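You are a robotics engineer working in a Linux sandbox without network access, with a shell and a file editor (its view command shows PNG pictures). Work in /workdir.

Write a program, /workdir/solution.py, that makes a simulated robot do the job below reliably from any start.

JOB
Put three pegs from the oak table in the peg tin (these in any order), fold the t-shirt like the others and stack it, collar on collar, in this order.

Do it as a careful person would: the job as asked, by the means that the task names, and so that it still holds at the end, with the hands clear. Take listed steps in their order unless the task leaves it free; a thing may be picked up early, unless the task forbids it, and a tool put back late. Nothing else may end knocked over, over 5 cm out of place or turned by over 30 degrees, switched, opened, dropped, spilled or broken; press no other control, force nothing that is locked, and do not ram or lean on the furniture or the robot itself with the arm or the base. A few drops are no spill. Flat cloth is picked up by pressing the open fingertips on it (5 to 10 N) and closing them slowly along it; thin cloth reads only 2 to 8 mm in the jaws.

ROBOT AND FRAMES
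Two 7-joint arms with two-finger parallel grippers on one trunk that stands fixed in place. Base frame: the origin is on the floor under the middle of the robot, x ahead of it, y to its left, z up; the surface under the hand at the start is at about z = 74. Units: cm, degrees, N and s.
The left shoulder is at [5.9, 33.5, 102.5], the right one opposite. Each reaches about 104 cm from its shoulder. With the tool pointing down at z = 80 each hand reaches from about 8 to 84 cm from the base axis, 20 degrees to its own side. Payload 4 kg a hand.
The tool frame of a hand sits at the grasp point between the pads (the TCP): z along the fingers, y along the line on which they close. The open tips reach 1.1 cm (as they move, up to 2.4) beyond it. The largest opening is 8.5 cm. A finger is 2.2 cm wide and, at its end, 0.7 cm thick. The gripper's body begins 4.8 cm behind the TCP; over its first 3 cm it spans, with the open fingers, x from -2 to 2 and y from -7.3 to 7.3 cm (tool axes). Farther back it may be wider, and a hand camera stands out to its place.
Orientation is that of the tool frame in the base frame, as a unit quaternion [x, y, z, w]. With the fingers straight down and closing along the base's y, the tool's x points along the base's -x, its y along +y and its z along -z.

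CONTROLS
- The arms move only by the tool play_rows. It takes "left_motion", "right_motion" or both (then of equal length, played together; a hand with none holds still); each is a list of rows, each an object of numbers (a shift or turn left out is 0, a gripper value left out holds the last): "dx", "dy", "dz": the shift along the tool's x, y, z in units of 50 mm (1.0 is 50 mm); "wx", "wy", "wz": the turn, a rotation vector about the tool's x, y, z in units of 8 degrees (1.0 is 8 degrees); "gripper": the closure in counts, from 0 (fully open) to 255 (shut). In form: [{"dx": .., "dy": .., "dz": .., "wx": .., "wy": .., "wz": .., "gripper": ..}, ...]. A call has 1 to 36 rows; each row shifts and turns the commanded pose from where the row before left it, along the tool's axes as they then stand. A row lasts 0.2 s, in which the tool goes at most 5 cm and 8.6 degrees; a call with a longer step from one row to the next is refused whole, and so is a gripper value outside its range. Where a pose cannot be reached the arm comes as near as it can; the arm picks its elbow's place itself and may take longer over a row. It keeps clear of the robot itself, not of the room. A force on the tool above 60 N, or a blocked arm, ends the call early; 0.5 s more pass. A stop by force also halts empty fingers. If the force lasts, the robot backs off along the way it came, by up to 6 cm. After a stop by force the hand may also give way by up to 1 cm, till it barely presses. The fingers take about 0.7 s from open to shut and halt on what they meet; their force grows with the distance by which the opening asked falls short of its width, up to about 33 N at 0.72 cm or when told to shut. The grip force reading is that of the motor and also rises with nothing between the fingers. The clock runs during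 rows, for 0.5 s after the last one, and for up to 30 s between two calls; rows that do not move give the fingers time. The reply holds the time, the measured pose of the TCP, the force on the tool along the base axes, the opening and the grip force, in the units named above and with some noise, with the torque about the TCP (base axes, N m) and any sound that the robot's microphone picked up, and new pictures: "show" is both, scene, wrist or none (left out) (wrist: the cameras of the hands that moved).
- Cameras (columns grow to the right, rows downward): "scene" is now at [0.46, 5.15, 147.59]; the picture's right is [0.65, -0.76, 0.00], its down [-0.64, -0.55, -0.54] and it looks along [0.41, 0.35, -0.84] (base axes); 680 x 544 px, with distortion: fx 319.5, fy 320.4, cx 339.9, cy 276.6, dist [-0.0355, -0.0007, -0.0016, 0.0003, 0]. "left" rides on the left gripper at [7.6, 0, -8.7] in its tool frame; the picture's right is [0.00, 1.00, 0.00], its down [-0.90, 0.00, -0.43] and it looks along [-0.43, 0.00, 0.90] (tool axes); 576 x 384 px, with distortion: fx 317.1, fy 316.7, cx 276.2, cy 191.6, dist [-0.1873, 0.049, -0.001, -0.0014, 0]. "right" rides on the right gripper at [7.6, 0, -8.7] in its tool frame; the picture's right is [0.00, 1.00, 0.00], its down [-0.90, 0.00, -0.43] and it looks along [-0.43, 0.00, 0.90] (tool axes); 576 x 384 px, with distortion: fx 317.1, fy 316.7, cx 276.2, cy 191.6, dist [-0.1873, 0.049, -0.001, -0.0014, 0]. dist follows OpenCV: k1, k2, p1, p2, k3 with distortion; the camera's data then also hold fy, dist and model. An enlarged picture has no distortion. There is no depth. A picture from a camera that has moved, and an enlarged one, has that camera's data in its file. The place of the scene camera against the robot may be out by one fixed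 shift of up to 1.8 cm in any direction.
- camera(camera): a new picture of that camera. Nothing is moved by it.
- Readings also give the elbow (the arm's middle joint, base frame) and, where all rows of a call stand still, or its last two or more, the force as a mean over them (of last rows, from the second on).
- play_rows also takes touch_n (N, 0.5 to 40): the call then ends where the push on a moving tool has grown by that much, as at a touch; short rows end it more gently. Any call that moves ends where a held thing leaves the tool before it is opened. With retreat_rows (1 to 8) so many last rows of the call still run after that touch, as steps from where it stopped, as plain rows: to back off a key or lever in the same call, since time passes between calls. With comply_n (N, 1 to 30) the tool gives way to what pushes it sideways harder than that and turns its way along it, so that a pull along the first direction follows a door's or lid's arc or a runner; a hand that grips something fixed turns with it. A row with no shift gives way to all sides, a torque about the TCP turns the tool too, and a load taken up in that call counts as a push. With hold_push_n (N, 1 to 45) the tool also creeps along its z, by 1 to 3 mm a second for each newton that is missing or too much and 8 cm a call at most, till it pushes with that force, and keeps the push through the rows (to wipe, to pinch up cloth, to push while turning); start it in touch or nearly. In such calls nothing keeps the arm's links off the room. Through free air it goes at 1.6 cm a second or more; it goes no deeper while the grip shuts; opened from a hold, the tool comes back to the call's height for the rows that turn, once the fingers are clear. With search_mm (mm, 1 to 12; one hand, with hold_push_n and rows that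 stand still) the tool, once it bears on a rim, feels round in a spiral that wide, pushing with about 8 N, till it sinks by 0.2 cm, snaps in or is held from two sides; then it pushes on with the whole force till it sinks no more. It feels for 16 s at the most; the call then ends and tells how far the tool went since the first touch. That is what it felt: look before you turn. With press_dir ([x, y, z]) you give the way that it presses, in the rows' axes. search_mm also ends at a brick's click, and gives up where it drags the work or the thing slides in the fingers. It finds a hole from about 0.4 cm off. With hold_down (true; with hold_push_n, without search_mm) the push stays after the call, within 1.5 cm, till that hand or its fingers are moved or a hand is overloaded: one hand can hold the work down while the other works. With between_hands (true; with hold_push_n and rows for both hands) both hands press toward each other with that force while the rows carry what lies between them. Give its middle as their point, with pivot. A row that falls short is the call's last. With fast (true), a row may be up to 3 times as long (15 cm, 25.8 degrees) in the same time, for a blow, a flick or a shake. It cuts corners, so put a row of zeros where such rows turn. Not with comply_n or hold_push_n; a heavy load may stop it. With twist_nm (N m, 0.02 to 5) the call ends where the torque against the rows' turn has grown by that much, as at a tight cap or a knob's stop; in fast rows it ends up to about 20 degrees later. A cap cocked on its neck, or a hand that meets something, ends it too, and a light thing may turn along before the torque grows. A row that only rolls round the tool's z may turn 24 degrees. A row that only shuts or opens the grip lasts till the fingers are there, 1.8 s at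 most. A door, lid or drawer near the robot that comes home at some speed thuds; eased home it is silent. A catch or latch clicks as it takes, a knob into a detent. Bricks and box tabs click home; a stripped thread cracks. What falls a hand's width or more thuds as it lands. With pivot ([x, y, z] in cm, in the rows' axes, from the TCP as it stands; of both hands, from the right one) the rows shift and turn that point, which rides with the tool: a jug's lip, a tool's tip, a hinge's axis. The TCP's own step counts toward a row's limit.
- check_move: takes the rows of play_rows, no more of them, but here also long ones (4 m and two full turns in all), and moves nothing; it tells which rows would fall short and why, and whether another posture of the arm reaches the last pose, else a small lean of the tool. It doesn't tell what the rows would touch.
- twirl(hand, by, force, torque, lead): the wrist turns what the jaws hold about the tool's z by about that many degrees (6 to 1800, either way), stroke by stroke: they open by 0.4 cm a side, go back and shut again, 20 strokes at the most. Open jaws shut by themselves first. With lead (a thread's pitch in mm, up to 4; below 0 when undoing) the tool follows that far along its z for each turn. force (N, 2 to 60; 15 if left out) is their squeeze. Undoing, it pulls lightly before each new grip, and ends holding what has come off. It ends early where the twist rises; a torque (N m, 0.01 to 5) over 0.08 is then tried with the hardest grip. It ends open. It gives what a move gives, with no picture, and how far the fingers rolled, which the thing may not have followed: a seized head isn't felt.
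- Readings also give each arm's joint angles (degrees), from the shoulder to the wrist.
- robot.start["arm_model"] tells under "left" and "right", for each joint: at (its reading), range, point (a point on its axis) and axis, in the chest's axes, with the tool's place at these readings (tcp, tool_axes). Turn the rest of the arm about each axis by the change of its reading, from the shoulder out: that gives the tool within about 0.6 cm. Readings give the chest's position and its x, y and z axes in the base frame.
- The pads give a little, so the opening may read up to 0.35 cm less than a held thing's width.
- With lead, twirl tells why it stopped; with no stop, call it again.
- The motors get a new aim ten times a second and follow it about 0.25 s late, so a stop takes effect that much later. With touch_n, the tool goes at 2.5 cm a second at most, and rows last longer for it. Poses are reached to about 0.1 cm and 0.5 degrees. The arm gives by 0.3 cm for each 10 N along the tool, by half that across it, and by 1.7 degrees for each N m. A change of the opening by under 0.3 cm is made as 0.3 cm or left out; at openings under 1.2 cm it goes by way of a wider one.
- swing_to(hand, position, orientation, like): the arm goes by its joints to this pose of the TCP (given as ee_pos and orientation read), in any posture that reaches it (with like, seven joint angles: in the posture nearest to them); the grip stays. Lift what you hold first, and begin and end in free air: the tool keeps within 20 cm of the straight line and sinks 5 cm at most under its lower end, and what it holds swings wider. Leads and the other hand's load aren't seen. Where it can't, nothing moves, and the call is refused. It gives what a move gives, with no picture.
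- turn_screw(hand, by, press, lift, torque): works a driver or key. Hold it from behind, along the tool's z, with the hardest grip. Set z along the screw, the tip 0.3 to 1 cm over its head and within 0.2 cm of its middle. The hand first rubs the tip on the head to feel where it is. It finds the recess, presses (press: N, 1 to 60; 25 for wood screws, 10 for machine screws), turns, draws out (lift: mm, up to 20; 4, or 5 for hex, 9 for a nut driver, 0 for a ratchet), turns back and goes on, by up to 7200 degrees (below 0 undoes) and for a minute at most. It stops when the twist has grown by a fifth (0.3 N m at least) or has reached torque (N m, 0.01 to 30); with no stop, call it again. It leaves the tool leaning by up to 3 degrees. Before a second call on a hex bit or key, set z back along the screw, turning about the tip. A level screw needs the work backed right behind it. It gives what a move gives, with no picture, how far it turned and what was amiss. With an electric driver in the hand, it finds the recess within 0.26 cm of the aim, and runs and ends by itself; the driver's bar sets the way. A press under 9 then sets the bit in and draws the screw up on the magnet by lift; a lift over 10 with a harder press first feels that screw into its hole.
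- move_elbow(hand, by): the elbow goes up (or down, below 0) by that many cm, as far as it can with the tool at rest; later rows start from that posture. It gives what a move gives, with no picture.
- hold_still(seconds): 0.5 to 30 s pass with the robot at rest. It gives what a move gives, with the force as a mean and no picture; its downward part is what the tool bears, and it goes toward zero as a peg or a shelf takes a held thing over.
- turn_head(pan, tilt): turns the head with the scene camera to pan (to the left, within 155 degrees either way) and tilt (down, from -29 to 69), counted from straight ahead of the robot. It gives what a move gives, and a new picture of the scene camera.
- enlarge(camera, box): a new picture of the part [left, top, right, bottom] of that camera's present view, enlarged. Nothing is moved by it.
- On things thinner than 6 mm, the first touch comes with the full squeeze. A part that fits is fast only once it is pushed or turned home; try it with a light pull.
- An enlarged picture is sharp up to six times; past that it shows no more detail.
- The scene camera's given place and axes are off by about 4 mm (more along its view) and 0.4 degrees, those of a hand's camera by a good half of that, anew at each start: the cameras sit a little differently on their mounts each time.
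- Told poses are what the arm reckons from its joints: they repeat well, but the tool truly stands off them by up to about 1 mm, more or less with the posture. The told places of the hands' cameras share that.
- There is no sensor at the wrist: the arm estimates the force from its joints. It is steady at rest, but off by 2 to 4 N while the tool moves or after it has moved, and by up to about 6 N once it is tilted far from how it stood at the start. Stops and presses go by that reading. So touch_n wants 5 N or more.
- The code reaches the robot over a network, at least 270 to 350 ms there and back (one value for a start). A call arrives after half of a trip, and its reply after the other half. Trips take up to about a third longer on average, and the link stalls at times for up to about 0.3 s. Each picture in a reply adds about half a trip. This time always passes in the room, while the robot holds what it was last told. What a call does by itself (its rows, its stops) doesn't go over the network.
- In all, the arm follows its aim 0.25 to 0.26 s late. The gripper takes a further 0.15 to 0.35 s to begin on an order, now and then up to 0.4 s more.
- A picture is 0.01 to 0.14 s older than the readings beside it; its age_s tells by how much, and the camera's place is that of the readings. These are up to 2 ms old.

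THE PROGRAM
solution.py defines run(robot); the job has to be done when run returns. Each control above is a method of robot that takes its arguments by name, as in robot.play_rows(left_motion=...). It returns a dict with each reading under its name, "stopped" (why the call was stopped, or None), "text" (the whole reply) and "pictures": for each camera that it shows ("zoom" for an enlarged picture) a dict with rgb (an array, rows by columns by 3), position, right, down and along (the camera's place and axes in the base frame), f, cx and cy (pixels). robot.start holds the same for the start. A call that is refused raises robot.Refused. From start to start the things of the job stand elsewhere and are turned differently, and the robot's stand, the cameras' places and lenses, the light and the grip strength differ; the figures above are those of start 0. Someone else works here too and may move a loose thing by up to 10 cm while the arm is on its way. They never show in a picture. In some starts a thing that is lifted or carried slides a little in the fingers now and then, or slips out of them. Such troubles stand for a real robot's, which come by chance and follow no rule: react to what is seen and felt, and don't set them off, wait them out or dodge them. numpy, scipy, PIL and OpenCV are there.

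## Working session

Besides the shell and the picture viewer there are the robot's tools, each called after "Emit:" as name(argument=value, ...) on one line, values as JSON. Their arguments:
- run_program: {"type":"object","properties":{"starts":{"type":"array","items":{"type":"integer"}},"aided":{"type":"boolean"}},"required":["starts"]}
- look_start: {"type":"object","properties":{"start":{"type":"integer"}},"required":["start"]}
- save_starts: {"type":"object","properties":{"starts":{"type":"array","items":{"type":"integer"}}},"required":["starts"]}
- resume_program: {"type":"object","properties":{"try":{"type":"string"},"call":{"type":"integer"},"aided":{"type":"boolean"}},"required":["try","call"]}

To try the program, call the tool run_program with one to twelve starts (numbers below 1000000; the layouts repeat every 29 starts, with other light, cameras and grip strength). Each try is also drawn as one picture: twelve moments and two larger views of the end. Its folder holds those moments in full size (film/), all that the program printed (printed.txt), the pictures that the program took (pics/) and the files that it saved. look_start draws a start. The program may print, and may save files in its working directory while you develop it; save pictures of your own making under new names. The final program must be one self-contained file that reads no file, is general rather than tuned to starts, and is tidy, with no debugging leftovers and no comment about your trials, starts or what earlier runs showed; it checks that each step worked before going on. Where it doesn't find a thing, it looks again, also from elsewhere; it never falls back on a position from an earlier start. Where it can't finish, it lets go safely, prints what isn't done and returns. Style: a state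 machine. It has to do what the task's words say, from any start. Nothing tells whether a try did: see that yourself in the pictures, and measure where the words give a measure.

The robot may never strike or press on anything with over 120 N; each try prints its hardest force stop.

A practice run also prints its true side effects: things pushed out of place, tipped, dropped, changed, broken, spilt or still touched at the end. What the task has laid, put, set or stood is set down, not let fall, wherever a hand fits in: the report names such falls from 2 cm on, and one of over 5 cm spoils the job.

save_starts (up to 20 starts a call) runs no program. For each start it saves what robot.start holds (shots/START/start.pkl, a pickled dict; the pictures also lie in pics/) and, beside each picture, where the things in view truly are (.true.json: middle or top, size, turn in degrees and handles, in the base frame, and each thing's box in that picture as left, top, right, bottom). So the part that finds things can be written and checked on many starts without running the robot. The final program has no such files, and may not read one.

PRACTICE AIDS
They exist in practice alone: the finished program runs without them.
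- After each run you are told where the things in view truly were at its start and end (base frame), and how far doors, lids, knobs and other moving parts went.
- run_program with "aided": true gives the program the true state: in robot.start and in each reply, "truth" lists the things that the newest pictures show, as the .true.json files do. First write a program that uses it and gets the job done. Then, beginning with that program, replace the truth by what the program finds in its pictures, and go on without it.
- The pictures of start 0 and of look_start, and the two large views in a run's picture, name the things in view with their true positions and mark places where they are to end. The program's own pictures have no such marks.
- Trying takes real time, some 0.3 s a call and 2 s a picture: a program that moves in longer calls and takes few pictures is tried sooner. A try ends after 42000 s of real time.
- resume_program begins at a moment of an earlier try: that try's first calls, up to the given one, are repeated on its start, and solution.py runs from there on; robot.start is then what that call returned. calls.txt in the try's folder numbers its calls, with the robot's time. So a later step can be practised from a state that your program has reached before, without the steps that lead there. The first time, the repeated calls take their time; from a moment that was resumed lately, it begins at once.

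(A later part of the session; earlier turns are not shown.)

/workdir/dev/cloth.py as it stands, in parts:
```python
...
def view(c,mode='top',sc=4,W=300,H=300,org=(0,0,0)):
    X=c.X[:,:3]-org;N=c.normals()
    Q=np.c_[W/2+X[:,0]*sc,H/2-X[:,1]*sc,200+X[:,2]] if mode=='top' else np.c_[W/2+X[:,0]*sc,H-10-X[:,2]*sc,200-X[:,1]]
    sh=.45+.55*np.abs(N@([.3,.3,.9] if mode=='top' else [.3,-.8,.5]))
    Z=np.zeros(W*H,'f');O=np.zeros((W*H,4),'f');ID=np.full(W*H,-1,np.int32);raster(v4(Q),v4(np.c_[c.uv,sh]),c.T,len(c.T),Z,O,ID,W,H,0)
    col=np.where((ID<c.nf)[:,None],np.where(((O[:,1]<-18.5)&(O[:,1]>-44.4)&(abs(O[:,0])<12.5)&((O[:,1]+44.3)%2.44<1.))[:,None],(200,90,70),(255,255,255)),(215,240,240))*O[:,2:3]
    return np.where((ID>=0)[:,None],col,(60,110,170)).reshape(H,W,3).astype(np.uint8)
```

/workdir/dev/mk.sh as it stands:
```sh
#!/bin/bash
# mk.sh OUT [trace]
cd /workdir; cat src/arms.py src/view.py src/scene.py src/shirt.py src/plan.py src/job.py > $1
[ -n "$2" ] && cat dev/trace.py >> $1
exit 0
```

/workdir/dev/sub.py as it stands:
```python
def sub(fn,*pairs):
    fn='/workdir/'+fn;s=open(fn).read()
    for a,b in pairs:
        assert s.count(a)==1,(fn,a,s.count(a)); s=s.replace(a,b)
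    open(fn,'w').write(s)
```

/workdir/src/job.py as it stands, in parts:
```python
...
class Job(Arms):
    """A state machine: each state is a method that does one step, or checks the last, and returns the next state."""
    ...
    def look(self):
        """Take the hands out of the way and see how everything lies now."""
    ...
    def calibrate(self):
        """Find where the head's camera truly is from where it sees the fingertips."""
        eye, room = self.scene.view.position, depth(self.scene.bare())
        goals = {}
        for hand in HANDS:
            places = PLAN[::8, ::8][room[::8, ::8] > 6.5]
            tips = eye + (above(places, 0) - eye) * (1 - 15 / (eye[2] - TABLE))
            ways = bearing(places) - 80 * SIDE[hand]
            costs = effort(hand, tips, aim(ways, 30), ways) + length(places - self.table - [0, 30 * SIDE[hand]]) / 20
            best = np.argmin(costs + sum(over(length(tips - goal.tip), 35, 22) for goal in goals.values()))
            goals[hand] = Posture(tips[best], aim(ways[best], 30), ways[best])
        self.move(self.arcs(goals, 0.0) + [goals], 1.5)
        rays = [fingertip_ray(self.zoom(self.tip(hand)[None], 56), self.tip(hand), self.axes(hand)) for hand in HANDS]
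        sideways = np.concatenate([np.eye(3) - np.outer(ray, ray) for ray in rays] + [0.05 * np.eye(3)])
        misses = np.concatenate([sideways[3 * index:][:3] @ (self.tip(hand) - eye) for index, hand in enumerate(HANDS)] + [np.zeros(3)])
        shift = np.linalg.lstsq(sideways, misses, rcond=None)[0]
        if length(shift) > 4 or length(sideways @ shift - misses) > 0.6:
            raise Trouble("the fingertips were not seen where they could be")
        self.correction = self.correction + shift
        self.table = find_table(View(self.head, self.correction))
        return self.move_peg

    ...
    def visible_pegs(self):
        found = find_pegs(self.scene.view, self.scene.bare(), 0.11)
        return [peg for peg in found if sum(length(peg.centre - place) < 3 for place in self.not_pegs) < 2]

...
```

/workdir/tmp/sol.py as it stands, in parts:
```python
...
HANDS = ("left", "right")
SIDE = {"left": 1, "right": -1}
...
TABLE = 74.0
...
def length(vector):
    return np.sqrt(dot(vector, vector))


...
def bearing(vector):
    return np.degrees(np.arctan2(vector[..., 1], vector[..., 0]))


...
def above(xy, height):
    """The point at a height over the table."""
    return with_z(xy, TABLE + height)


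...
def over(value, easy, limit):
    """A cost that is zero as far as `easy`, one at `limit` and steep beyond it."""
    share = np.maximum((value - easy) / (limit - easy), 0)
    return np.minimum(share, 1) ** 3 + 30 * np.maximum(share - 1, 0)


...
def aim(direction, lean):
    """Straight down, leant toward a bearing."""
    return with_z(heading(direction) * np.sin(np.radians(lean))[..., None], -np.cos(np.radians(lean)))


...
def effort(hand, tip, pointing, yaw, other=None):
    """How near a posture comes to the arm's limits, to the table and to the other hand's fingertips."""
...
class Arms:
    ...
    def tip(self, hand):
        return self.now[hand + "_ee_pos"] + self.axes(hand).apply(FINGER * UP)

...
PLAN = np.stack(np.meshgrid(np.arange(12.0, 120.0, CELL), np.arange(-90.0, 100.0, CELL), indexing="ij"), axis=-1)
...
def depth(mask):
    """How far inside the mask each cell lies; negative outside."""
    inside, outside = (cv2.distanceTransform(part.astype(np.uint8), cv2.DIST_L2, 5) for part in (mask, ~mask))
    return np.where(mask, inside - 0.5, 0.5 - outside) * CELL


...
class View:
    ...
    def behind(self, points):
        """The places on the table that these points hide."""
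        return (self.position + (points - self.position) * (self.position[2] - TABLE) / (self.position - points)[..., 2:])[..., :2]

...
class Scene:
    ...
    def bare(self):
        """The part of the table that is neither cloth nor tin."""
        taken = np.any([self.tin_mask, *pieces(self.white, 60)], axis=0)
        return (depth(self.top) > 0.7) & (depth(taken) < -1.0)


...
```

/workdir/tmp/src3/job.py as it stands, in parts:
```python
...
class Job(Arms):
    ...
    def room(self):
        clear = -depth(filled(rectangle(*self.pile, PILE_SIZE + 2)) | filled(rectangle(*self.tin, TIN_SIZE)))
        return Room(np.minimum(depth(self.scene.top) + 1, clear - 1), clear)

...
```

View /workdir/tmp/a.png

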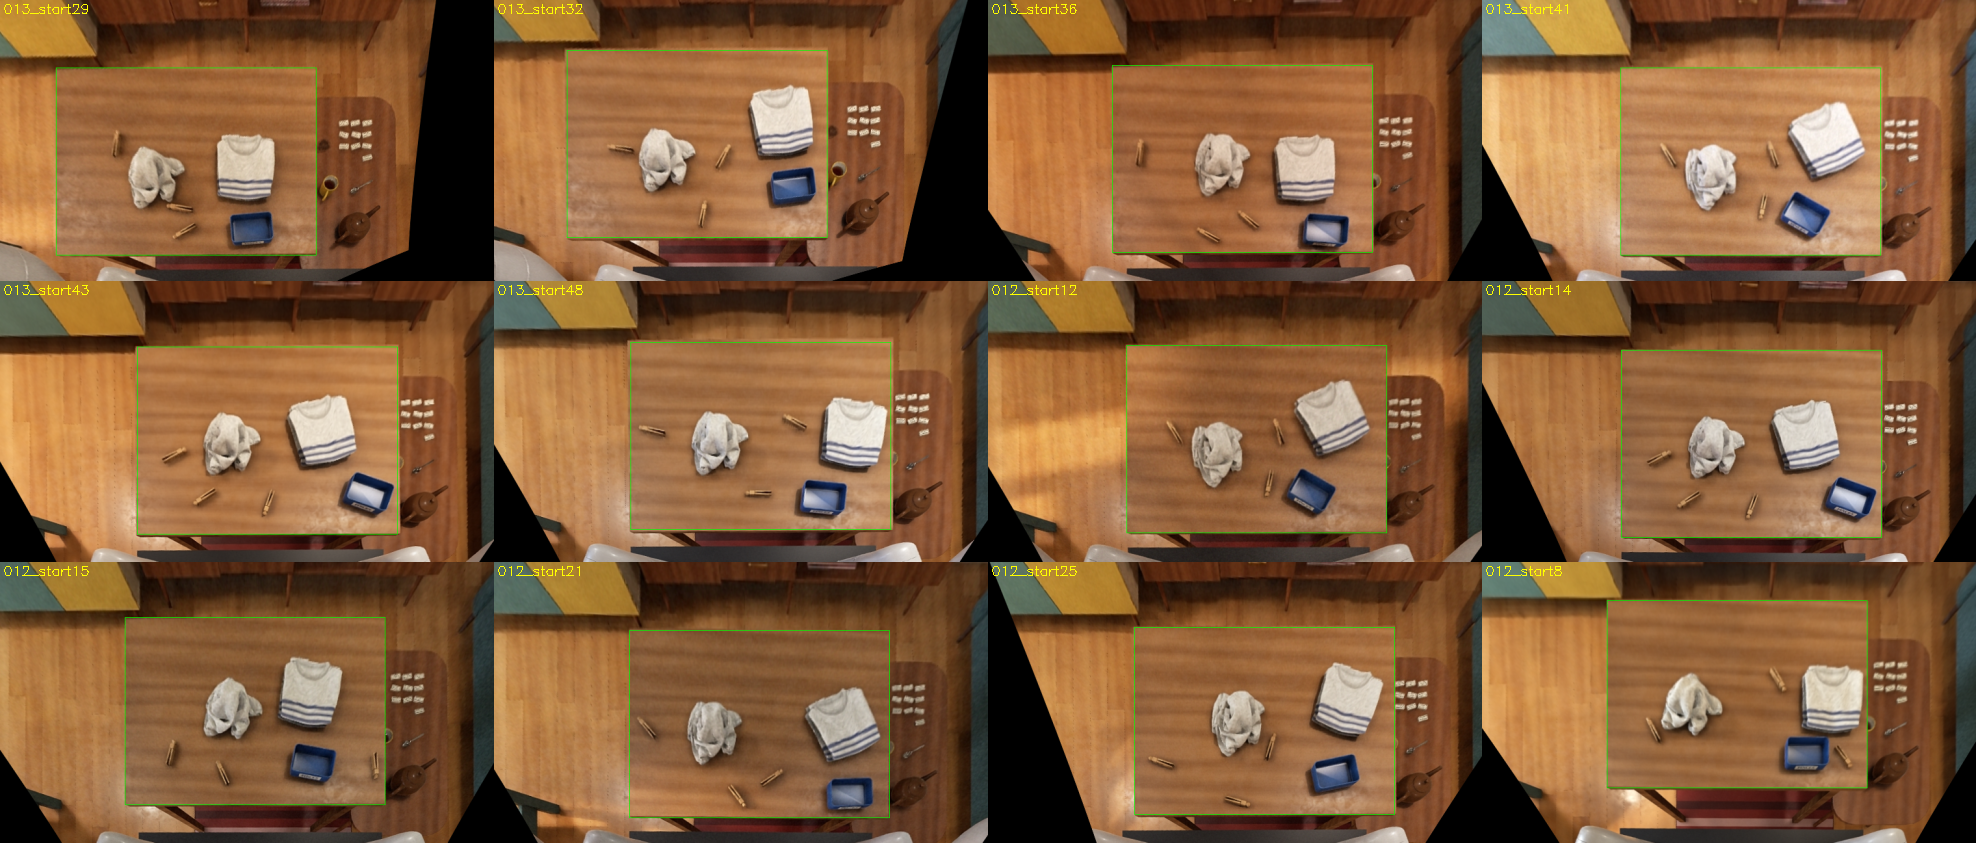

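```bash
cd /workdir; export OMP_NUM_THREADS=1 OPENBLAS_NUM_THREADS=1
python - <<'E'
import sys;sys.path.insert(0,'dev')
from sub import sub
sub('src/job.py',
("""        eye, room = self.scene.view.position, depth(self.scene.bare())
        goals = {}
        for hand in HANDS:
            places = PLAN[::8, ::8][room[::8, ::8] > 6.5]
            tips = eye + (above(places, 0) - eye) * (1 - 15 / (eye[2] - TABLE))
            ways = bearing(places) - 80 * SIDE[hand]
            costs = effort(hand, tips, aim(ways, 30), ways) + length(places - self.table - [0, 30 * SIDE[hand]]) / 20
""","""        eye, places = self.scene.view.position, PLAN[::8, ::8][depth(self.scene.bare())[::8, ::8] > 6.5]
        tips = eye + (above(places, 0) - eye) * (1 - 15 / (eye[2] - TABLE))
        unclear = [peg.centre for peg in self.visible_pegs()] + [self.scene.view.behind(self.tip(hand)) for hand in HANDS]
        goals = {}
        for hand in HANDS:
            ways = bearing(places) - 80 * SIDE[hand]
            costs = effort(hand, tips, aim(ways, 30), ways) + length(places - self.table - [0, 30 * SIDE[hand]]) / 20
            costs += sum(over(length(places - place), 15, 11) for place in unclear)
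"""))
E
cat > dev/only_survey.py <<'E'

# ---- development only: stop after the first look
def _stop(self):
    self.look();self.visible_pegs();print('corr',self.correction.round(1),'table',self.table);self.pegs_in=3;self.stacked=True
Job.move_peg=_stop
E
dev/mk.sh solution.py 1; cat dev/only_survey.py >> solution.py; cp solution.py tmp/sol.py; time python dev/dry.py 3 4
```

```text
corr [0.3 0.9 1.4] table [65.   22.75]
3 t 31 active 0 real 9 shift [-0.1  0.1  1.3] pegs 0 x -55.9..-31.1 y -15.8..6.0 z -4.0..9.3 neck [-42.8  -3.9  -3.6] []
corr [-0.3  2.1 -0.2] table [63.    6.75]
4 t 29 active 0 real 9 shift [-0.7  1.8 -0.2] pegs 0 x -52.6..-24.0 y -4.1..14.3 z -4.0..5.8 neck [-41.4   9.4  -3.3] []
real	0m9.719s
user	0m17.809s
sys	0m0.895s
```

Emit:
run_program(starts=[41,48,58,59,60,62,63,64,67,68,69,71], aided=true)

```text
start 41: the program ran to its end; ended at 37 s after 11 calls; force stops 0; side effects: none; picture: runs/014_start41/film.png
truly, at the start (base frame, cm): peg middle [59.9, -11.4, 74.8], turned 18.0 degrees; dolly tin top [36.2, -23.0, 74.4], turned -120.0 degrees; peg middle [59.7, 28.0, 74.8], turned 31.0 degrees; peg middle [40.3, -7.8, 74.8], turned 168.0 degrees; white t-shirt middle [51.4, 11.8, 77.3], its own corners (two of the hem, then the upper outer ends) [[48.2, 11.6, 77.3], [52.3, 8.5, 74.1], [51.6, 18.3, 74.1], [59.6, 2.8, 74.1]], the middle of its top edge [56.9, 11.7, 74.1], 18% lying open; folded white t-shirt middle [63.8, -31.0, 77.1], turned -64.0 degrees; peg tin middle [36.2, -23.0, 76.2], turned -120.0 degrees; folded white t-shirt middle [64.5, -30.2, 75.0], turned -67.0 degrees
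truly, at the end (base frame, cm): peg middle [59.9, -11.4, 74.8], turned 18.0 degrees; dolly tin top [36.2, -23.0, 74.4], turned -120.0 degrees; peg middle [59.7, 28.0, 74.8], turned 31.0 degrees; peg middle [40.3, -7.8, 74.8], turned 168.0 degrees; white t-shirt middle [51.4, 11.8, 77.3], its own corners (two of the hem, then the upper outer ends) [[48.2, 11.6, 77.3], [52.3, 8.5, 74.1], [51.6, 18.3, 74.1], [59.6, 2.8, 74.1]], the middle of its top edge [56.9, 11.7, 74.1], 18% lying open
corr [ 1.5  0.3 -1.7] table [57.75 -3.75]

start 48: the program ran to its end; ended at 37 s after 11 calls; force stops 0; side effects: none; picture: runs/014_start48/film.png
truly, at the start (base frame, cm): peg middle [59.2, 37.3, 74.8], turned 76.0 degrees; dolly tin top [33.1, -25.6, 74.4], turned -96.0 degrees; peg middle [35.8, -2.1, 74.8], turned 89.0 degrees; peg middle [62.0, -15.6, 74.8], turned 60.0 degrees; white t-shirt middle [53.8, 13.1, 77.3], its own corners (two of the hem, then the upper outer ends) [[50.8, 14.2, 77.3], [53.3, 9.7, 74.1], [56.5, 19.1, 74.1], [57.8, 1.7, 74.1]], the middle of its top edge [58.8, 10.9, 74.1], 18% lying open; peg tin middle [33.1, -25.6, 76.2], turned -96.0 degrees; folded white t-shirt middle [56.5, -36.7, 77.1], turned -98.0 degrees; folded white t-shirt middle [57.5, -37.1, 75.0], turned -101.0 degrees
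truly, at the end (base frame, cm): peg middle [59.2, 37.3, 74.8], turned 76.0 degrees; dolly tin top [33.1, -25.6, 74.4], turned -96.0 degrees; peg middle [35.8, -2.1, 74.8], turned 89.0 degrees; peg middle [62.0, -15.6, 74.8], turned 60.0 degrees; white t-shirt middle [53.8, 13.1, 77.3], its own corners (two of the hem, then the upper outer ends) [[50.8, 14.2, 77.3], [53.3, 9.7, 74.1], [56.5, 19.1, 74.1], [57.8, 1.7, 74.1]], the middle of its top edge [58.8, 10.9, 74.1], 18% lying open
corr [-0.4 -0.4 -2.5] table [58.25 -3.25]

start 58: the program ran to its end; ended at 38 s after 11 calls; force stops 0; side effects: none; picture: runs/014_start58/film.png
truly, at the start (base frame, cm): peg middle [63.9, 52.8, 74.8], turned -8.0 degrees; dolly tin top [30.6, 2.0, 74.4], turned -85.0 degrees; peg middle [39.4, 29.1, 74.8], turned 79.0 degrees; peg middle [30.5, 27.2, 74.8], turned 119.0 degrees; white t-shirt middle [50.5, 38.8, 77.3], its own corners (two of the hem, then the upper outer ends) [[47.5, 39.8, 77.3], [50.1, 35.4, 74.1], [53.0, 44.9, 74.1], [55.0, 27.5, 74.1]], the middle of its top edge [55.6, 36.7, 74.1], 18% lying open; peg tin middle [30.6, 2.0, 76.2], turned -85.0 degrees; folded white t-shirt middle [53.3, 4.1, 77.1], turned -91.0 degrees; folded white t-shirt middle [54.2, 4.3, 75.0], turned -94.0 degrees
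truly, at the end (base frame, cm): peg middle [63.9, 52.8, 74.8], turned -8.0 degrees; dolly tin top [30.6, 2.0, 74.4], turned -85.0 degrees; peg middle [39.4, 29.1, 74.8], turned 79.0 degrees; peg middle [30.5, 27.2, 74.8], turned 119.0 degrees; white t-shirt middle [50.5, 38.8, 77.3], its own corners (two of the hem, then the upper outer ends) [[47.5, 39.8, 77.3], [50.1, 35.4, 74.1], [53.0, 44.9, 74.1], [55.0, 27.5, 74.1]], the middle of its top edge [55.6, 36.7, 74.1], 18% lying open
corr [ 1.5  0.6 -1.7] table [57.75 26.75]

start 59: the program ran to its end; ended at 37 s after 11 calls; force stops 0; side effects: none; picture: runs/014_start59/film.png
truly, at the start (base frame, cm): peg middle [41.2, 20.7, 74.8], turned 158.0 degrees; dolly tin top [40.9, -53.2, 74.4], turned 109.0 degrees; peg middle [36.6, -6.3, 74.8], turned 41.0 degrees; peg middle [77.8, -23.9, 74.8], turned 144.0 degrees; white t-shirt middle [60.1, -0.7, 77.3], its own corners (two of the hem, then the upper outer ends) [[57.3, 0.7, 77.3], [59.2, -4.0, 74.1], [63.6, 4.8, 74.1], [62.5, -12.6, 74.1]], the middle of its top edge [64.8, -3.6, 74.1], 18% lying open; peg tin middle [40.9, -53.2, 76.2], turned 109.0 degrees; folded white t-shirt middle [64.4, -52.7, 77.1], turned -87.0 degrees
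truly, at the end (base frame, cm): peg middle [41.2, 20.7, 74.8], turned 158.0 degrees; dolly tin top [40.9, -53.2, 74.4], turned 109.0 degrees; peg middle [36.6, -6.3, 74.8], turned 41.0 degrees; peg middle [77.8, -23.9, 74.8], turned 144.0 degrees; white t-shirt middle [60.1, -0.7, 77.3], its own corners (two of the hem, then the upper outer ends) [[57.3, 0.7, 77.3], [59.2, -4.0, 74.1], [63.6, 4.8, 74.1], [62.5, -12.6, 74.1]], the middle of its top edge [64.8, -3.6, 74.1], 18% lying open; peg tin middle [40.9, -53.2, 76.2], turned 109.0 degrees
corr [ 0.1 -1.1 -1.9] table [ 63.   -17.75]

start 60: the program ran to its end; ended at 36 s after 11 calls; force stops 0; side effects: none; picture: runs/014_start60/film.png
truly, at the start (base frame, cm): peg middle [31.4, -27.2, 74.8], turned 61.0 degrees; dolly tin top [38.4, -56.4, 74.4], turned 85.0 degrees; peg middle [38.7, 6.3, 74.8], turned -65.0 degrees; peg middle [52.1, -31.5, 74.8], turned -160.0 degrees; white t-shirt middle [56.5, -12.3, 77.3], its own corners (two of the hem, then the upper outer ends) [[53.8, -10.7, 77.3], [55.4, -15.6, 74.1], [60.4, -7.1, 74.1], [58.2, -24.4, 74.1]], the middle of its top edge [61.0, -15.5, 74.1], 18% lying open; folded white t-shirt middle [60.8, -52.9, 77.1], turned -78.0 degrees; folded white t-shirt middle [61.9, -51.6, 75.0], turned -80.0 degrees; peg tin middle [38.4, -56.4, 76.2], turned 85.0 degrees
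truly, at the end (base frame, cm): peg middle [31.4, -27.2, 74.8], turned 61.0 degrees; dolly tin top [38.4, -56.4, 74.4], turned 85.0 degrees; peg middle [38.7, 6.3, 74.8], turned -65.0 degrees; peg middle [52.1, -31.5, 74.8], turned -160.0 degrees; white t-shirt middle [56.5, -12.3, 77.3], its own corners (two of the hem, then the upper outer ends) [[53.8, -10.7, 77.3], [55.4, -15.6, 74.1], [60.4, -7.1, 74.1], [58.2, -24.4, 74.1]], the middle of its top edge [61.0, -15.5, 74.1], 18% lying open; peg tin middle [38.4, -56.4, 76.2], turned 85.0 degrees
corr [ 1.3  0.7 -2.2] table [ 57.5 -23. ]

start 62: the program ran to its end; ended at 37 s after 11 calls; force stops 0; side effects: none; picture: runs/014_start62/film.png
truly, at the start (base frame, cm): peg middle [37.7, 22.6, 74.8], turned 121.0 degrees; dolly tin top [36.0, -22.2, 74.4], turned -76.0 degrees; peg middle [39.4, -2.0, 74.8], turned 39.0 degrees; peg middle [67.8, 42.1, 74.8], turned 13.0 degrees; white t-shirt middle [61.0, 14.6, 77.3], its own corners (two of the hem, then the upper outer ends) [[58.3, 16.2, 77.3], [59.9, 11.3, 74.1], [64.8, 19.9, 74.1], [62.9, 2.6, 74.1]], the middle of its top edge [65.6, 11.5, 74.1], 18% lying open; peg tin middle [36.0, -22.2, 76.2], turned -76.0 degrees; folded white t-shirt middle [64.6, -24.5, 77.1], turned -76.0 degrees
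truly, at the end (base frame, cm): peg middle [37.7, 22.6, 74.8], turned 121.0 degrees; dolly tin top [36.0, -22.2, 74.4], turned -76.0 degrees; peg middle [39.4, -2.0, 74.8], turned 39.0 degrees; peg middle [67.8, 42.1, 74.8], turned 13.0 degrees; white t-shirt middle [61.0, 14.6, 77.3], its own corners (two of the hem, then the upper outer ends) [[58.3, 16.2, 77.3], [59.9, 11.3, 74.1], [64.8, 19.9, 74.1], [62.9, 2.6, 74.1]], the middle of its top edge [65.6, 11.5, 74.1], 18% lying open
corr [ 0.7  0.3 -2.1] table [62.5  6.5]

start 63: the program ran to its end; ended at 36 s after 11 calls; force stops 0; side effects: none; picture: runs/014_start63/film.png
truly, at the start (base frame, cm): peg middle [66.5, 24.8, 74.8], turned 165.0 degrees; dolly tin top [35.5, 1.0, 74.4], turned -88.0 degrees; peg middle [38.9, 33.4, 74.8], turned 112.0 degrees; peg middle [29.4, 48.8, 74.8], turned -95.0 degrees; white t-shirt middle [50.5, 38.8, 77.3], its own corners (two of the hem, then the upper outer ends) [[47.5, 39.8, 77.3], [50.1, 35.4, 74.1], [53.0, 44.9, 74.1], [55.0, 27.5, 74.1]], the middle of its top edge [55.6, 36.7, 74.1], 18% lying open; peg tin middle [35.5, 1.0, 76.2], turned -88.0 degrees; folded white t-shirt middle [66.1, 1.9, 77.1], turned -109.0 degrees; folded white t-shirt middle [67.1, 2.0, 75.0], turned -112.0 degrees
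truly, at the end (base frame, cm): peg middle [66.5, 24.8, 74.8], turned 165.0 degrees; dolly tin top [35.5, 1.0, 74.4], turned -88.0 degrees; peg middle [38.9, 33.4, 74.8], turned 112.0 degrees; peg middle [29.4, 48.8, 74.8], turned -95.0 degrees; white t-shirt middle [50.5, 38.8, 77.3], its own corners (two of the hem, then the upper outer ends) [[47.5, 39.8, 77.3], [50.1, 35.4, 74.1], [53.0, 44.9, 74.1], [55.0, 27.5, 74.1]], the middle of its top edge [55.6, 36.7, 74.1], 18% lying open
corr [ 0.   0.4 -2.1] table [57.75 27.25]

start 64: the program ran to its end; ended at 38 s after 11 calls; force stops 0; side effects: none; picture: runs/014_start64/film.png
truly, at the start (base frame, cm): peg middle [67.9, 11.5, 74.8], turned 82.0 degrees; dolly tin top [40.1, 14.0, 74.4], turned 94.0 degrees; peg middle [51.2, 44.5, 74.8], turned 175.0 degrees; peg middle [79.2, 25.7, 74.8], turned -20.0 degrees; white t-shirt middle [60.5, 28.8, 77.3], its own corners (two of the hem, then the upper outer ends) [[57.5, 29.7, 77.3], [60.2, 25.4, 74.1], [63.0, 34.8, 74.1], [65.0, 17.5, 74.1]], the middle of its top edge [65.6, 26.7, 74.1], 18% lying open; peg tin middle [40.1, 14.0, 76.2], turned 94.0 degrees
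truly, at the end (base frame, cm): peg middle [67.9, 11.5, 74.8], turned 82.0 degrees; dolly tin top [40.1, 14.0, 74.4], turned 94.0 degrees; peg middle [51.2, 44.5, 74.8], turned 175.0 degrees; peg middle [79.2, 25.7, 74.8], turned -20.0 degrees; white t-shirt middle [60.5, 28.8, 77.3], its own corners (two of the hem, then the upper outer ends) [[57.5, 29.7, 77.3], [60.2, 25.4, 74.1], [63.0, 34.8, 74.1], [65.0, 17.5, 74.1]], the middle of its top edge [65.6, 26.7, 74.1], 18% lying open
corr [ 0.   0.7 -2.4] table [68.  16.5]

start 67: the program ran to its end; ended at 38 s after 11 calls; force stops 0; side effects: none; picture: runs/014_start67/film.png
truly, at the start (base frame, cm): peg middle [39.5, -18.8, 74.8], turned -175.0 degrees; dolly tin top [65.4, -25.3, 74.4], turned 167.0 degrees; peg middle [27.5, -23.4, 74.8], turned -39.0 degrees; peg middle [61.8, 20.3, 74.8], turned -114.0 degrees; white t-shirt middle [54.2, 0.9, 77.3], its own corners (two of the hem, then the upper outer ends) [[51.1, 1.6, 77.3], [54.1, -2.6, 74.1], [56.2, 7.1, 74.1], [59.5, -10.1, 74.1]], the middle of its top edge [59.4, -0.8, 74.1], 18% lying open; folded white t-shirt middle [58.7, -46.0, 77.1], turned -94.0 degrees; folded white t-shirt middle [59.6, -46.1, 75.0], turned -97.0 degrees; peg tin middle [65.4, -25.3, 76.2], turned 167.0 degrees
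truly, at the end (base frame, cm): peg middle [39.5, -18.8, 74.8], turned -175.0 degrees; dolly tin top [65.4, -25.3, 74.4], turned 167.0 degrees; peg middle [27.5, -23.4, 74.8], turned -39.0 degrees; peg middle [61.8, 20.3, 74.8], turned -114.0 degrees; white t-shirt middle [54.2, 0.9, 77.3], its own corners (two of the hem, then the upper outer ends) [[51.1, 1.6, 77.3], [54.1, -2.6, 74.1], [56.2, 7.1, 74.1], [59.5, -10.1, 74.1]], the middle of its top edge [59.4, -0.8, 74.1], 18% lying open
corr [ 0.2 -0.1 -1.6] table [ 57.75 -13.  ]

start 68: the program ran to its end; ended at 39 s after 11 calls; force stops 0; side effects: none; picture: runs/014_start68/film.png
truly, at the start (base frame, cm): peg middle [65.7, 50.7, 74.8], turned -165.0 degrees; dolly tin top [50.7, -14.8, 74.4], turned -85.0 degrees; peg middle [67.7, 15.5, 74.8], turned -2.0 degrees; peg middle [45.3, 19.6, 74.8], turned 55.0 degrees; white t-shirt middle [60.5, 28.8, 77.3], its own corners (two of the hem, then the upper outer ends) [[57.5, 29.7, 77.3], [60.2, 25.4, 74.1], [63.0, 34.8, 74.1], [65.0, 17.5, 74.1]], the middle of its top edge [65.6, 26.7, 74.1], 18% lying open; peg tin middle [50.7, -14.8, 76.2], turned -85.0 degrees
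truly, at the end (base frame, cm): peg middle [65.7, 50.7, 74.8], turned -165.0 degrees; dolly tin top [50.7, -14.8, 74.4], turned -85.0 degrees; peg middle [67.7, 15.5, 74.8], turned -2.0 degrees; peg middle [45.3, 19.6, 74.8], turned 55.0 degrees; white t-shirt middle [60.5, 28.8, 77.3], its own corners (two of the hem, then the upper outer ends) [[57.5, 29.7, 77.3], [60.2, 25.4, 74.1], [63.0, 34.8, 74.1], [65.0, 17.5, 74.1]], the middle of its top edge [65.6, 26.7, 74.1], 18% lying open
corr [ 1.4 -0.3 -1.9] table [67.75 16.25]

start 69: the program ran to its end; ended at 39 s after 11 calls; force stops 0; side effects: none; picture: runs/014_start69/film.png
truly, at the start (base frame, cm): peg middle [56.2, 35.3, 74.8], turned -64.0 degrees; dolly tin top [59.6, -8.3, 74.4], turned 163.0 degrees; peg middle [37.9, -28.4, 74.8], turned 85.0 degrees; peg middle [44.4, 14.6, 74.8], turned -111.0 degrees; white t-shirt middle [66.3, 17.0, 77.3], its own corners (two of the hem, then the upper outer ends) [[63.3, 18.0, 77.3], [66.0, 13.6, 74.1], [68.9, 23.0, 74.1], [70.7, 5.7, 74.1]], the middle of its top edge [71.4, 14.9, 74.1], 18% lying open; peg tin middle [59.6, -8.3, 76.2], turned 163.0 degrees; folded white t-shirt middle [65.1, -29.3, 77.1], turned -99.0 degrees; folded white t-shirt middle [66.1, -29.8, 75.0], turned -102.0 degrees
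truly, at the end (base frame, cm): peg middle [56.2, 35.3, 74.8], turned -64.0 degrees; dolly tin top [59.6, -8.3, 74.4], turned 163.0 degrees; peg middle [37.9, -28.4, 74.8], turned 85.0 degrees; peg middle [44.4, 14.6, 74.8], turned -111.0 degrees; white t-shirt middle [66.3, 17.0, 77.3], its own corners (two of the hem, then the upper outer ends) [[63.3, 18.0, 77.3], [66.0, 13.6, 74.1], [68.9, 23.0, 74.1], [70.7, 5.7, 74.1]], the middle of its top edge [71.4, 14.9, 74.1], 18% lying open
corr [ 1.2 -0.9 -1.5] table [67.75  1.5 ]

start 71: the program ran to its end; ended at 38 s after 11 calls; force stops 0; side effects: none; picture: runs/014_start71/film.png
truly, at the start (base frame, cm): peg middle [35.4, 15.8, 74.8], turned 100.0 degrees; dolly tin top [34.1, -14.4, 74.4], turned -60.0 degrees; peg middle [53.0, 28.4, 74.8], turned -128.0 degrees; peg middle [53.1, -9.4, 74.8], turned -173.0 degrees; white t-shirt middle [52.2, 11.6, 77.3], its own corners (two of the hem, then the upper outer ends) [[49.2, 12.5, 77.3], [51.9, 8.2, 74.1], [54.6, 17.7, 74.1], [56.9, 0.4, 74.1]], the middle of its top edge [57.4, 9.6, 74.1], 18% lying open; folded white t-shirt middle [56.8, -31.2, 77.1], turned -87.0 degrees; folded white t-shirt middle [57.9, -30.6, 75.0], turned -89.0 degrees; peg tin middle [34.1, -14.4, 76.2], turned -60.0 degrees
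truly, at the end (base frame, cm): peg middle [35.4, 15.8, 74.8], turned 100.0 degrees; dolly tin top [34.1, -14.4, 74.4], turned -60.0 degrees; peg middle [53.0, 28.4, 74.8], turned -128.0 degrees; peg middle [53.1, -9.4, 74.8], turned -173.0 degrees; white t-shirt middle [52.2, 11.6, 77.3], its own corners (two of the hem, then the upper outer ends) [[49.2, 12.5, 77.3], [51.9, 8.2, 74.1], [54.6, 17.7, 74.1], [56.9, 0.4, 74.1]], the middle of its top edge [57.4, 9.6, 74.1], 18% lying open
corr [ 1.4  0.7 -1.5] table [57.25  2.  ]
```

Emit:
run_program(starts=[74,75,76,78,80,81,82,84,85,86,110,116], aided=true)

```text
start 74: the program ran to its end; ended at 44 s after 15 calls; force stops 0; side effects: none; picture: runs/015_start74/film.png
truly, at the start (base frame, cm): peg middle [29.5, -3.0, 74.8], turned -142.0 degrees; dolly tin top [31.2, -23.8, 74.4], turned -98.0 degrees; peg middle [48.3, -13.4, 74.8], turned 93.0 degrees; peg middle [47.0, 28.9, 74.8], turned -153.0 degrees; white t-shirt middle [50.5, 8.8, 77.3], its own corners (two of the hem, then the upper outer ends) [[47.5, 9.7, 77.3], [50.2, 5.4, 74.1], [53.0, 14.8, 74.1], [55.0, -2.5, 74.1]], the middle of its top edge [55.6, 6.7, 74.1], 18% lying open; folded white t-shirt middle [56.0, -33.1, 77.1], turned -102.0 degrees; folded white t-shirt middle [57.0, -33.4, 75.0], turned -105.0 degrees; peg tin middle [31.2, -23.8, 76.2], turned -98.0 degrees
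truly, at the end (base frame, cm): peg middle [29.5, -3.0, 74.8], turned -142.0 degrees; dolly tin top [31.2, -23.8, 74.4], turned -98.0 degrees; peg middle [48.3, -13.4, 74.8], turned 93.0 degrees; peg middle [47.0, 28.9, 74.8], turned -153.0 degrees; white t-shirt middle [50.5, 8.8, 77.3], its own corners (two of the hem, then the upper outer ends) [[47.5, 9.7, 77.3], [50.2, 5.4, 74.1], [53.0, 14.8, 74.1], [55.0, -2.5, 74.1]], the middle of its top edge [55.6, 6.7, 74.1], 18% lying open
corr [ 0.1  0.6 -1.9] table [57.5 -3. ]

start 75: the program ran to its end; ended at 39 s after 11 calls; force stops 0; side effects: none; picture: runs/015_start75/film.png
truly, at the start (base frame, cm): peg middle [50.5, -6.0, 74.8], turned 136.0 degrees; dolly tin top [34.6, -26.1, 74.4], turned -179.0 degrees; peg middle [69.8, 29.1, 74.8], turned -148.0 degrees; peg middle [64.5, -5.4, 74.8], turned -143.0 degrees; white t-shirt middle [57.8, 13.8, 77.3], its own corners (two of the hem, then the upper outer ends) [[54.7, 14.6, 77.3], [57.6, 10.4, 74.1], [60.0, 20.0, 74.1], [62.9, 2.8, 74.1]], the middle of its top edge [63.0, 12.0, 74.1], 18% lying open; folded white t-shirt middle [58.9, -25.1, 77.1], turned -102.0 degrees; folded white t-shirt middle [59.9, -25.4, 75.0], turned -104.0 degrees; peg tin middle [34.6, -26.1, 76.2], turned -179.0 degrees
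truly, at the end (base frame, cm): peg middle [50.5, -6.0, 74.8], turned 136.0 degrees; dolly tin top [34.6, -26.1, 74.4], turned -179.0 degrees; peg middle [69.8, 29.1, 74.8], turned -148.0 degrees; peg middle [64.5, -5.4, 74.8], turned -143.0 degrees; white t-shirt middle [57.8, 13.8, 77.3], its own corners (two of the hem, then the upper outer ends) [[54.7, 14.6, 77.3], [57.6, 10.4, 74.1], [60.0, 20.0, 74.1], [62.9, 2.8, 74.1]], the middle of its top edge [63.0, 12.0, 74.1], 18% lying open
corr [ 1.4  0.1 -2.3] table [63.25  1.75]

start 76: the program ran to its end; ended at 37 s after 11 calls; force stops 0; side effects: none; picture: runs/015_start76/film.png
truly, at the start (base frame, cm): peg middle [75.1, 17.8, 74.8], turned 36.0 degrees; dolly tin top [74.8, 41.7, 74.4], turned 57.0 degrees; peg middle [86.8, -8.1, 74.8], turned -170.0 degrees; peg middle [55.6, -21.2, 74.8], turned -130.0 degrees; white t-shirt middle [64.3, -6.8, 77.3], its own corners (two of the hem, then the upper outer ends) [[67.2, -8.1, 77.3], [65.0, -3.4, 74.1], [61.1, -12.5, 74.1], [61.2, 5.0, 74.1]], the middle of its top edge [59.4, -4.1, 74.1], 18% lying open; folded white t-shirt middle [47.7, 35.6, 77.1], turned 115.0 degrees; folded white t-shirt middle [47.0, 34.7, 75.0], turned 112.0 degrees
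truly, at the end (base frame, cm): peg middle [75.1, 17.8, 74.8], turned 36.0 degrees; dolly tin top [74.8, 41.7, 74.4], turned 57.0 degrees; peg middle [86.8, -8.1, 74.8], turned -170.0 degrees; peg middle [55.6, -21.2, 74.8], turned -130.0 degrees; white t-shirt middle [64.3, -6.8, 77.3], its own corners (two of the hem, then the upper outer ends) [[67.2, -8.1, 77.3], [65.0, -3.4, 74.1], [61.1, -12.5, 74.1], [61.2, 5.0, 74.1]], the middle of its top edge [59.4, -4.1, 74.1], 18% lying open
corr [ 1.  -0.3 -2.1] table [57.    8.25]

start 78: the program ran to its end; ended at 35 s after 11 calls; force stops 0; side effects: none; picture: runs/015_start78/film.png
truly, at the start (base frame, cm): peg middle [28.1, -1.7, 74.8], turned -19.0 degrees; dolly tin top [32.4, -33.1, 74.4], turned -104.0 degrees; peg middle [43.7, 35.7, 74.8], turned -37.0 degrees; peg middle [49.7, -3.9, 74.8], turned -98.0 degrees; white t-shirt middle [52.4, 16.0, 77.3], its own corners (two of the hem, then the upper outer ends) [[49.9, 18.1, 77.3], [50.7, 13.0, 74.1], [57.0, 20.7, 74.1], [52.2, 3.9, 74.1]], the middle of its top edge [56.3, 12.2, 74.1], 19% lying open; folded white t-shirt middle [55.8, -29.1, 77.1], turned -95.0 degrees; folded white t-shirt middle [56.7, -29.2, 75.0], turned -98.0 degrees; peg tin middle [32.4, -33.1, 76.2], turned -104.0 degrees
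truly, at the end (base frame, cm): peg middle [28.1, -1.7, 74.8], turned -19.0 degrees; dolly tin top [32.4, -33.1, 74.4], turned -104.0 degrees; peg middle [43.7, 35.7, 74.8], turned -37.0 degrees; peg middle [49.7, -3.9, 74.8], turned -98.0 degrees; white t-shirt middle [52.4, 16.0, 77.3], its own corners (two of the hem, then the upper outer ends) [[49.9, 18.1, 77.3], [50.7, 13.0, 74.1], [57.0, 20.7, 74.1], [52.2, 3.9, 74.1]], the middle of its top edge [56.3, 12.2, 74.1], 19% lying open
corr [ 1.2  0.2 -1.3] table [57.75  1.25]

start 80: the program ran to its end; ended at 37 s after 11 calls; force stops 0; side effects: none; picture: runs/015_start80/film.png
truly, at the start (base frame, cm): peg middle [74.2, 40.0, 74.8], turned 150.0 degrees; dolly tin top [49.7, 0.3, 74.4], turned 14.0 degrees; peg middle [42.6, 17.0, 74.8], turned -120.0 degrees; peg middle [73.9, 0.4, 74.8], turned 34.0 degrees; white t-shirt middle [65.1, 23.2, 77.3], its own corners (two of the hem, then the upper outer ends) [[62.0, 22.8, 77.3], [66.2, 19.9, 74.1], [65.0, 29.7, 74.1], [73.8, 14.7, 74.1]], the middle of its top edge [70.6, 23.4, 74.1], 18% lying open; peg tin middle [49.7, 0.3, 76.2], turned 14.0 degrees; folded white t-shirt middle [63.8, -27.1, 77.1], turned -93.0 degrees; folded white t-shirt middle [64.7, -27.1, 75.0], turned -96.0 degrees
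truly, at the end (base frame, cm): peg middle [74.2, 40.0, 74.8], turned 150.0 degrees; dolly tin top [49.7, 0.3, 74.4], turned 14.0 degrees; peg middle [42.6, 17.0, 74.8], turned -120.0 degrees; peg middle [73.9, 0.4, 74.8], turned 34.0 degrees; white t-shirt middle [65.1, 23.2, 77.3], its own corners (two of the hem, then the upper outer ends) [[62.0, 22.8, 77.3], [66.2, 19.9, 74.1], [65.0, 29.7, 74.1], [73.8, 14.7, 74.1]], the middle of its top edge [70.6, 23.4, 74.1], 18% lying open
corr [ 0.4 -0.2 -2. ] table [67.5  7. ]

start 81: the program ran to its end; ended at 39 s after 11 calls; force stops 0; side effects: none; picture: runs/015_start81/film.png
truly, at the start (base frame, cm): peg middle [63.9, 59.3, 74.8], turned -116.0 degrees; dolly tin top [55.9, 16.2, 74.4], turned 101.0 degrees; peg middle [75.0, 11.8, 74.8], turned -28.0 degrees; peg middle [46.9, 35.3, 74.8], turned -153.0 degrees; white t-shirt middle [66.0, 36.3, 77.3], its own corners (two of the hem, then the upper outer ends) [[63.3, 37.9, 77.3], [64.9, 33.0, 74.1], [69.9, 41.5, 74.1], [67.7, 24.2, 74.1]], the middle of its top edge [70.5, 33.1, 74.1], 19% lying open
truly, at the end (base frame, cm): peg middle [63.9, 59.3, 74.8], turned -116.0 degrees; dolly tin top [55.9, 16.2, 74.4], turned 101.0 degrees; peg middle [75.0, 11.8, 74.8], turned -28.0 degrees; peg middle [46.9, 35.3, 74.8], turned -153.0 degrees; white t-shirt middle [66.0, 36.3, 77.3], its own corners (two of the hem, then the upper outer ends) [[63.3, 37.9, 77.3], [64.9, 33.0, 74.1], [69.9, 41.5, 74.1], [67.7, 24.2, 74.1]], the middle of its top edge [70.5, 33.1, 74.1], 19% lying open
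corr [ 0.7  0.7 -1.2] table [72.5  22.25]

start 82: the program ran to its end; ended at 37 s after 11 calls; force stops 0; side effects: none; picture: runs/015_start82/film.png
truly, at the start (base frame, cm): peg middle [29.5, -21.5, 74.8], turned 113.0 degrees; dolly tin top [42.7, -10.5, 74.4], turned 50.0 degrees; peg middle [27.1, -0.5, 74.8], turned -5.0 degrees; peg middle [36.3, 21.5, 74.8], turned -59.0 degrees; white t-shirt middle [52.8, 15.9, 77.3], its own corners (two of the hem, then the upper outer ends) [[49.6, 16.2, 77.3], [53.1, 12.5, 74.1], [54.1, 22.3, 74.1], [59.4, 5.7, 74.1]], the middle of its top edge [58.2, 14.9, 74.1], 18% lying open; peg tin middle [42.7, -10.5, 76.2], turned 50.0 degrees; folded white t-shirt middle [48.6, -36.8, 77.1], turned -79.0 degrees; folded white t-shirt middle [49.7, -35.5, 75.0], turned -82.0 degrees
truly, at the end (base frame, cm): peg middle [29.5, -21.5, 74.8], turned 113.0 degrees; dolly tin top [42.7, -10.5, 74.4], turned 50.0 degrees; peg middle [27.1, -0.5, 74.8], turned -5.0 degrees; peg middle [36.3, 21.5, 74.8], turned -59.0 degrees; white t-shirt middle [52.8, 15.9, 77.3], its own corners (two of the hem, then the upper outer ends) [[49.6, 16.2, 77.3], [53.1, 12.5, 74.1], [54.1, 22.3, 74.1], [59.4, 5.7, 74.1]], the middle of its top edge [58.2, 14.9, 74.1], 18% lying open
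corr [-0.8 -0.6 -2.2] table [57.75 -2.5 ]

start 84: the program ran to its end; ended at 38 s after 11 calls; force stops 0; side effects: none; picture: runs/015_start84/film.png
truly, at the start (base frame, cm): peg middle [57.6, 54.3, 74.8], turned -27.0 degrees; dolly tin top [32.8, 4.9, 74.4], turned 103.0 degrees; peg middle [47.8, 22.8, 74.8], turned 20.0 degrees; peg middle [38.0, 33.3, 74.8], turned -62.0 degrees; white t-shirt middle [46.9, 42.1, 77.3], its own corners (two of the hem, then the upper outer ends) [[44.1, 43.4, 77.3], [46.1, 38.7, 74.1], [50.3, 47.7, 74.1], [49.7, 30.3, 74.1]], the middle of its top edge [51.7, 39.3, 74.1], 18% lying open; peg tin middle [32.8, 4.9, 76.2], turned 103.0 degrees; folded white t-shirt middle [54.9, -4.3, 77.1], turned -96.0 degrees; folded white t-shirt middle [55.9, -4.5, 75.0], turned -98.0 degrees
truly, at the end (base frame, cm): peg middle [57.6, 54.3, 74.8], turned -27.0 degrees; dolly tin top [32.8, 4.9, 74.4], turned 103.0 degrees; peg middle [47.8, 22.8, 74.8], turned 20.0 degrees; peg middle [38.0, 33.3, 74.8], turned -62.0 degrees; white t-shirt middle [46.9, 42.1, 77.3], its own corners (two of the hem, then the upper outer ends) [[44.1, 43.4, 77.3], [46.1, 38.7, 74.1], [50.3, 47.7, 74.1], [49.7, 30.3, 74.1]], the middle of its top edge [51.7, 39.3, 74.1], 18% lying open
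corr [ 0.5  0.5 -1.3] table [57.5 27. ]

start 85: the program ran to its end; ended at 36 s after 11 calls; force stops 0; side effects: none; picture: runs/015_start85/film.png
truly, at the start (base frame, cm): peg middle [56.3, 39.7, 74.8], turned 23.0 degrees; dolly tin top [39.9, -8.0, 74.4], turned 113.0 degrees; peg middle [44.2, 9.0, 74.8], turned -114.0 degrees; peg middle [54.7, 7.3, 74.8], turned 167.0 degrees; white t-shirt middle [55.5, 23.8, 77.3], its own corners (two of the hem, then the upper outer ends) [[52.5, 24.8, 77.3], [55.1, 20.4, 74.1], [58.0, 29.9, 74.1], [60.0, 12.5, 74.1]], the middle of its top edge [60.6, 21.7, 74.1], 18% lying open; peg tin middle [39.9, -8.0, 76.2], turned 113.0 degrees; folded white t-shirt middle [65.1, -14.5, 77.1], turned -66.0 degrees; folded white t-shirt middle [65.9, -13.6, 75.0], turned -68.0 degrees
truly, at the end (base frame, cm): peg middle [56.3, 39.7, 74.8], turned 23.0 degrees; dolly tin top [39.9, -8.0, 74.4], turned 113.0 degrees; peg middle [44.2, 9.0, 74.8], turned -114.0 degrees; peg middle [54.7, 7.3, 74.8], turned 167.0 degrees; white t-shirt middle [55.5, 23.8, 77.3], its own corners (two of the hem, then the upper outer ends) [[52.5, 24.8, 77.3], [55.1, 20.4, 74.1], [58.0, 29.9, 74.1], [60.0, 12.5, 74.1]], the middle of its top edge [60.6, 21.7, 74.1], 18% lying open
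corr [ 0.3 -0.5 -1.1] table [62.5 11.5]

start 86: the program ran to its end; ended at 37 s after 11 calls; force stops 0; side effects: none; picture: runs/015_start86/film.png
truly, at the start (base frame, cm): peg middle [72.7, 10.3, 74.8], turned 172.0 degrees; dolly tin top [46.4, -16.5, 74.4], turned -88.0 degrees; peg middle [43.1, 12.8, 74.8], turned 144.0 degrees; peg middle [41.1, 39.4, 74.8], turned 142.0 degrees; white t-shirt middle [61.0, 26.9, 77.3], its own corners (two of the hem, then the upper outer ends) [[58.5, 28.8, 77.3], [59.5, 23.8, 74.1], [65.5, 31.7, 74.1], [61.3, 14.8, 74.1]], the middle of its top edge [65.1, 23.2, 74.1], 18% lying open; peg tin middle [46.4, -16.5, 76.2], turned -88.0 degrees
truly, at the end (base frame, cm): peg middle [72.7, 10.3, 74.8], turned 172.0 degrees; dolly tin top [46.4, -16.5, 74.4], turned -88.0 degrees; peg middle [43.1, 12.8, 74.8], turned 144.0 degrees; peg middle [41.1, 39.4, 74.8], turned 142.0 degrees; white t-shirt middle [61.0, 26.9, 77.3], its own corners (two of the hem, then the upper outer ends) [[58.5, 28.8, 77.3], [59.5, 23.8, 74.1], [65.5, 31.7, 74.1], [61.3, 14.8, 74.1]], the middle of its top edge [65.1, 23.2, 74.1], 18% lying open
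corr [ 0.   0.5 -2.2] table [67.5  11.75]

start 110: the program ran to its end; ended at 38 s after 11 calls; force stops 0; side effects: none; picture: runs/015_start110/film.png
truly, at the start (base frame, cm): peg middle [63.9, 59.3, 74.8], turned -116.0 degrees; dolly tin top [55.9, 16.2, 74.4], turned 101.0 degrees; peg middle [75.0, 11.8, 74.8], turned -28.0 degrees; peg middle [46.9, 35.3, 74.8], turned -153.0 degrees; white t-shirt middle [66.0, 36.3, 77.3], its own corners (two of the hem, then the upper outer ends) [[63.3, 37.9, 77.3], [64.9, 33.0, 74.1], [69.9, 41.5, 74.1], [67.7, 24.2, 74.1]], the middle of its top edge [70.5, 33.1, 74.1], 19% lying open
truly, at the end (base frame, cm): peg middle [63.9, 59.3, 74.8], turned -116.0 degrees; dolly tin top [55.9, 16.2, 74.4], turned 101.0 degrees; peg middle [75.0, 11.8, 74.8], turned -28.0 degrees; peg middle [46.9, 35.3, 74.8], turned -153.0 degrees; white t-shirt middle [66.0, 36.3, 77.3], its own corners (two of the hem, then the upper outer ends) [[63.3, 37.9, 77.3], [64.9, 33.0, 74.1], [69.9, 41.5, 74.1], [67.7, 24.2, 74.1]], the middle of its top edge [70.5, 33.1, 74.1], 19% lying open
corr [-1.2 -1.6  1.5] table [71.75 22.25]

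start 116: the program ran to its end; ended at 35 s after 11 calls; force stops 0; side effects: none; picture: runs/015_start116/film.png
truly, at the start (base frame, cm): peg middle [63.9, 52.8, 74.8], turned -8.0 degrees; dolly tin top [30.6, 2.0, 74.4], turned -85.0 degrees; peg middle [39.4, 29.0, 74.8], turned 79.0 degrees; peg middle [30.6, 27.2, 74.8], turned 119.0 degrees; white t-shirt middle [50.5, 38.8, 77.3], its own corners (two of the hem, then the upper outer ends) [[47.5, 39.7, 77.3], [50.2, 35.4, 74.1], [53.0, 44.8, 74.1], [55.0, 27.5, 74.1]], the middle of its top edge [55.6, 36.7, 74.1], 18% lying open; peg tin middle [30.6, 2.0, 76.2], turned -85.0 degrees; folded white t-shirt middle [53.3, 4.1, 77.1], turned -91.0 degrees; folded white t-shirt middle [54.2, 4.3, 75.0], turned -94.0 degrees
truly, at the end (base frame, cm): peg middle [63.9, 52.8, 74.8], turned -8.0 degrees; dolly tin top [30.6, 2.0, 74.4], turned -85.0 degrees; peg middle [39.4, 29.0, 74.8], turned 79.0 degrees; peg middle [30.6, 27.2, 74.8], turned 119.0 degrees; white t-shirt middle [50.5, 38.8, 77.3], its own corners (two of the hem, then the upper outer ends) [[47.5, 39.7, 77.3], [50.2, 35.4, 74.1], [53.0, 44.8, 74.1], [55.0, 27.5, 74.1]], the middle of its top edge [55.6, 36.7, 74.1], 18% lying open
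corr [ 1.2 -0.4 -1. ] table [57.25 26.5 ]
```

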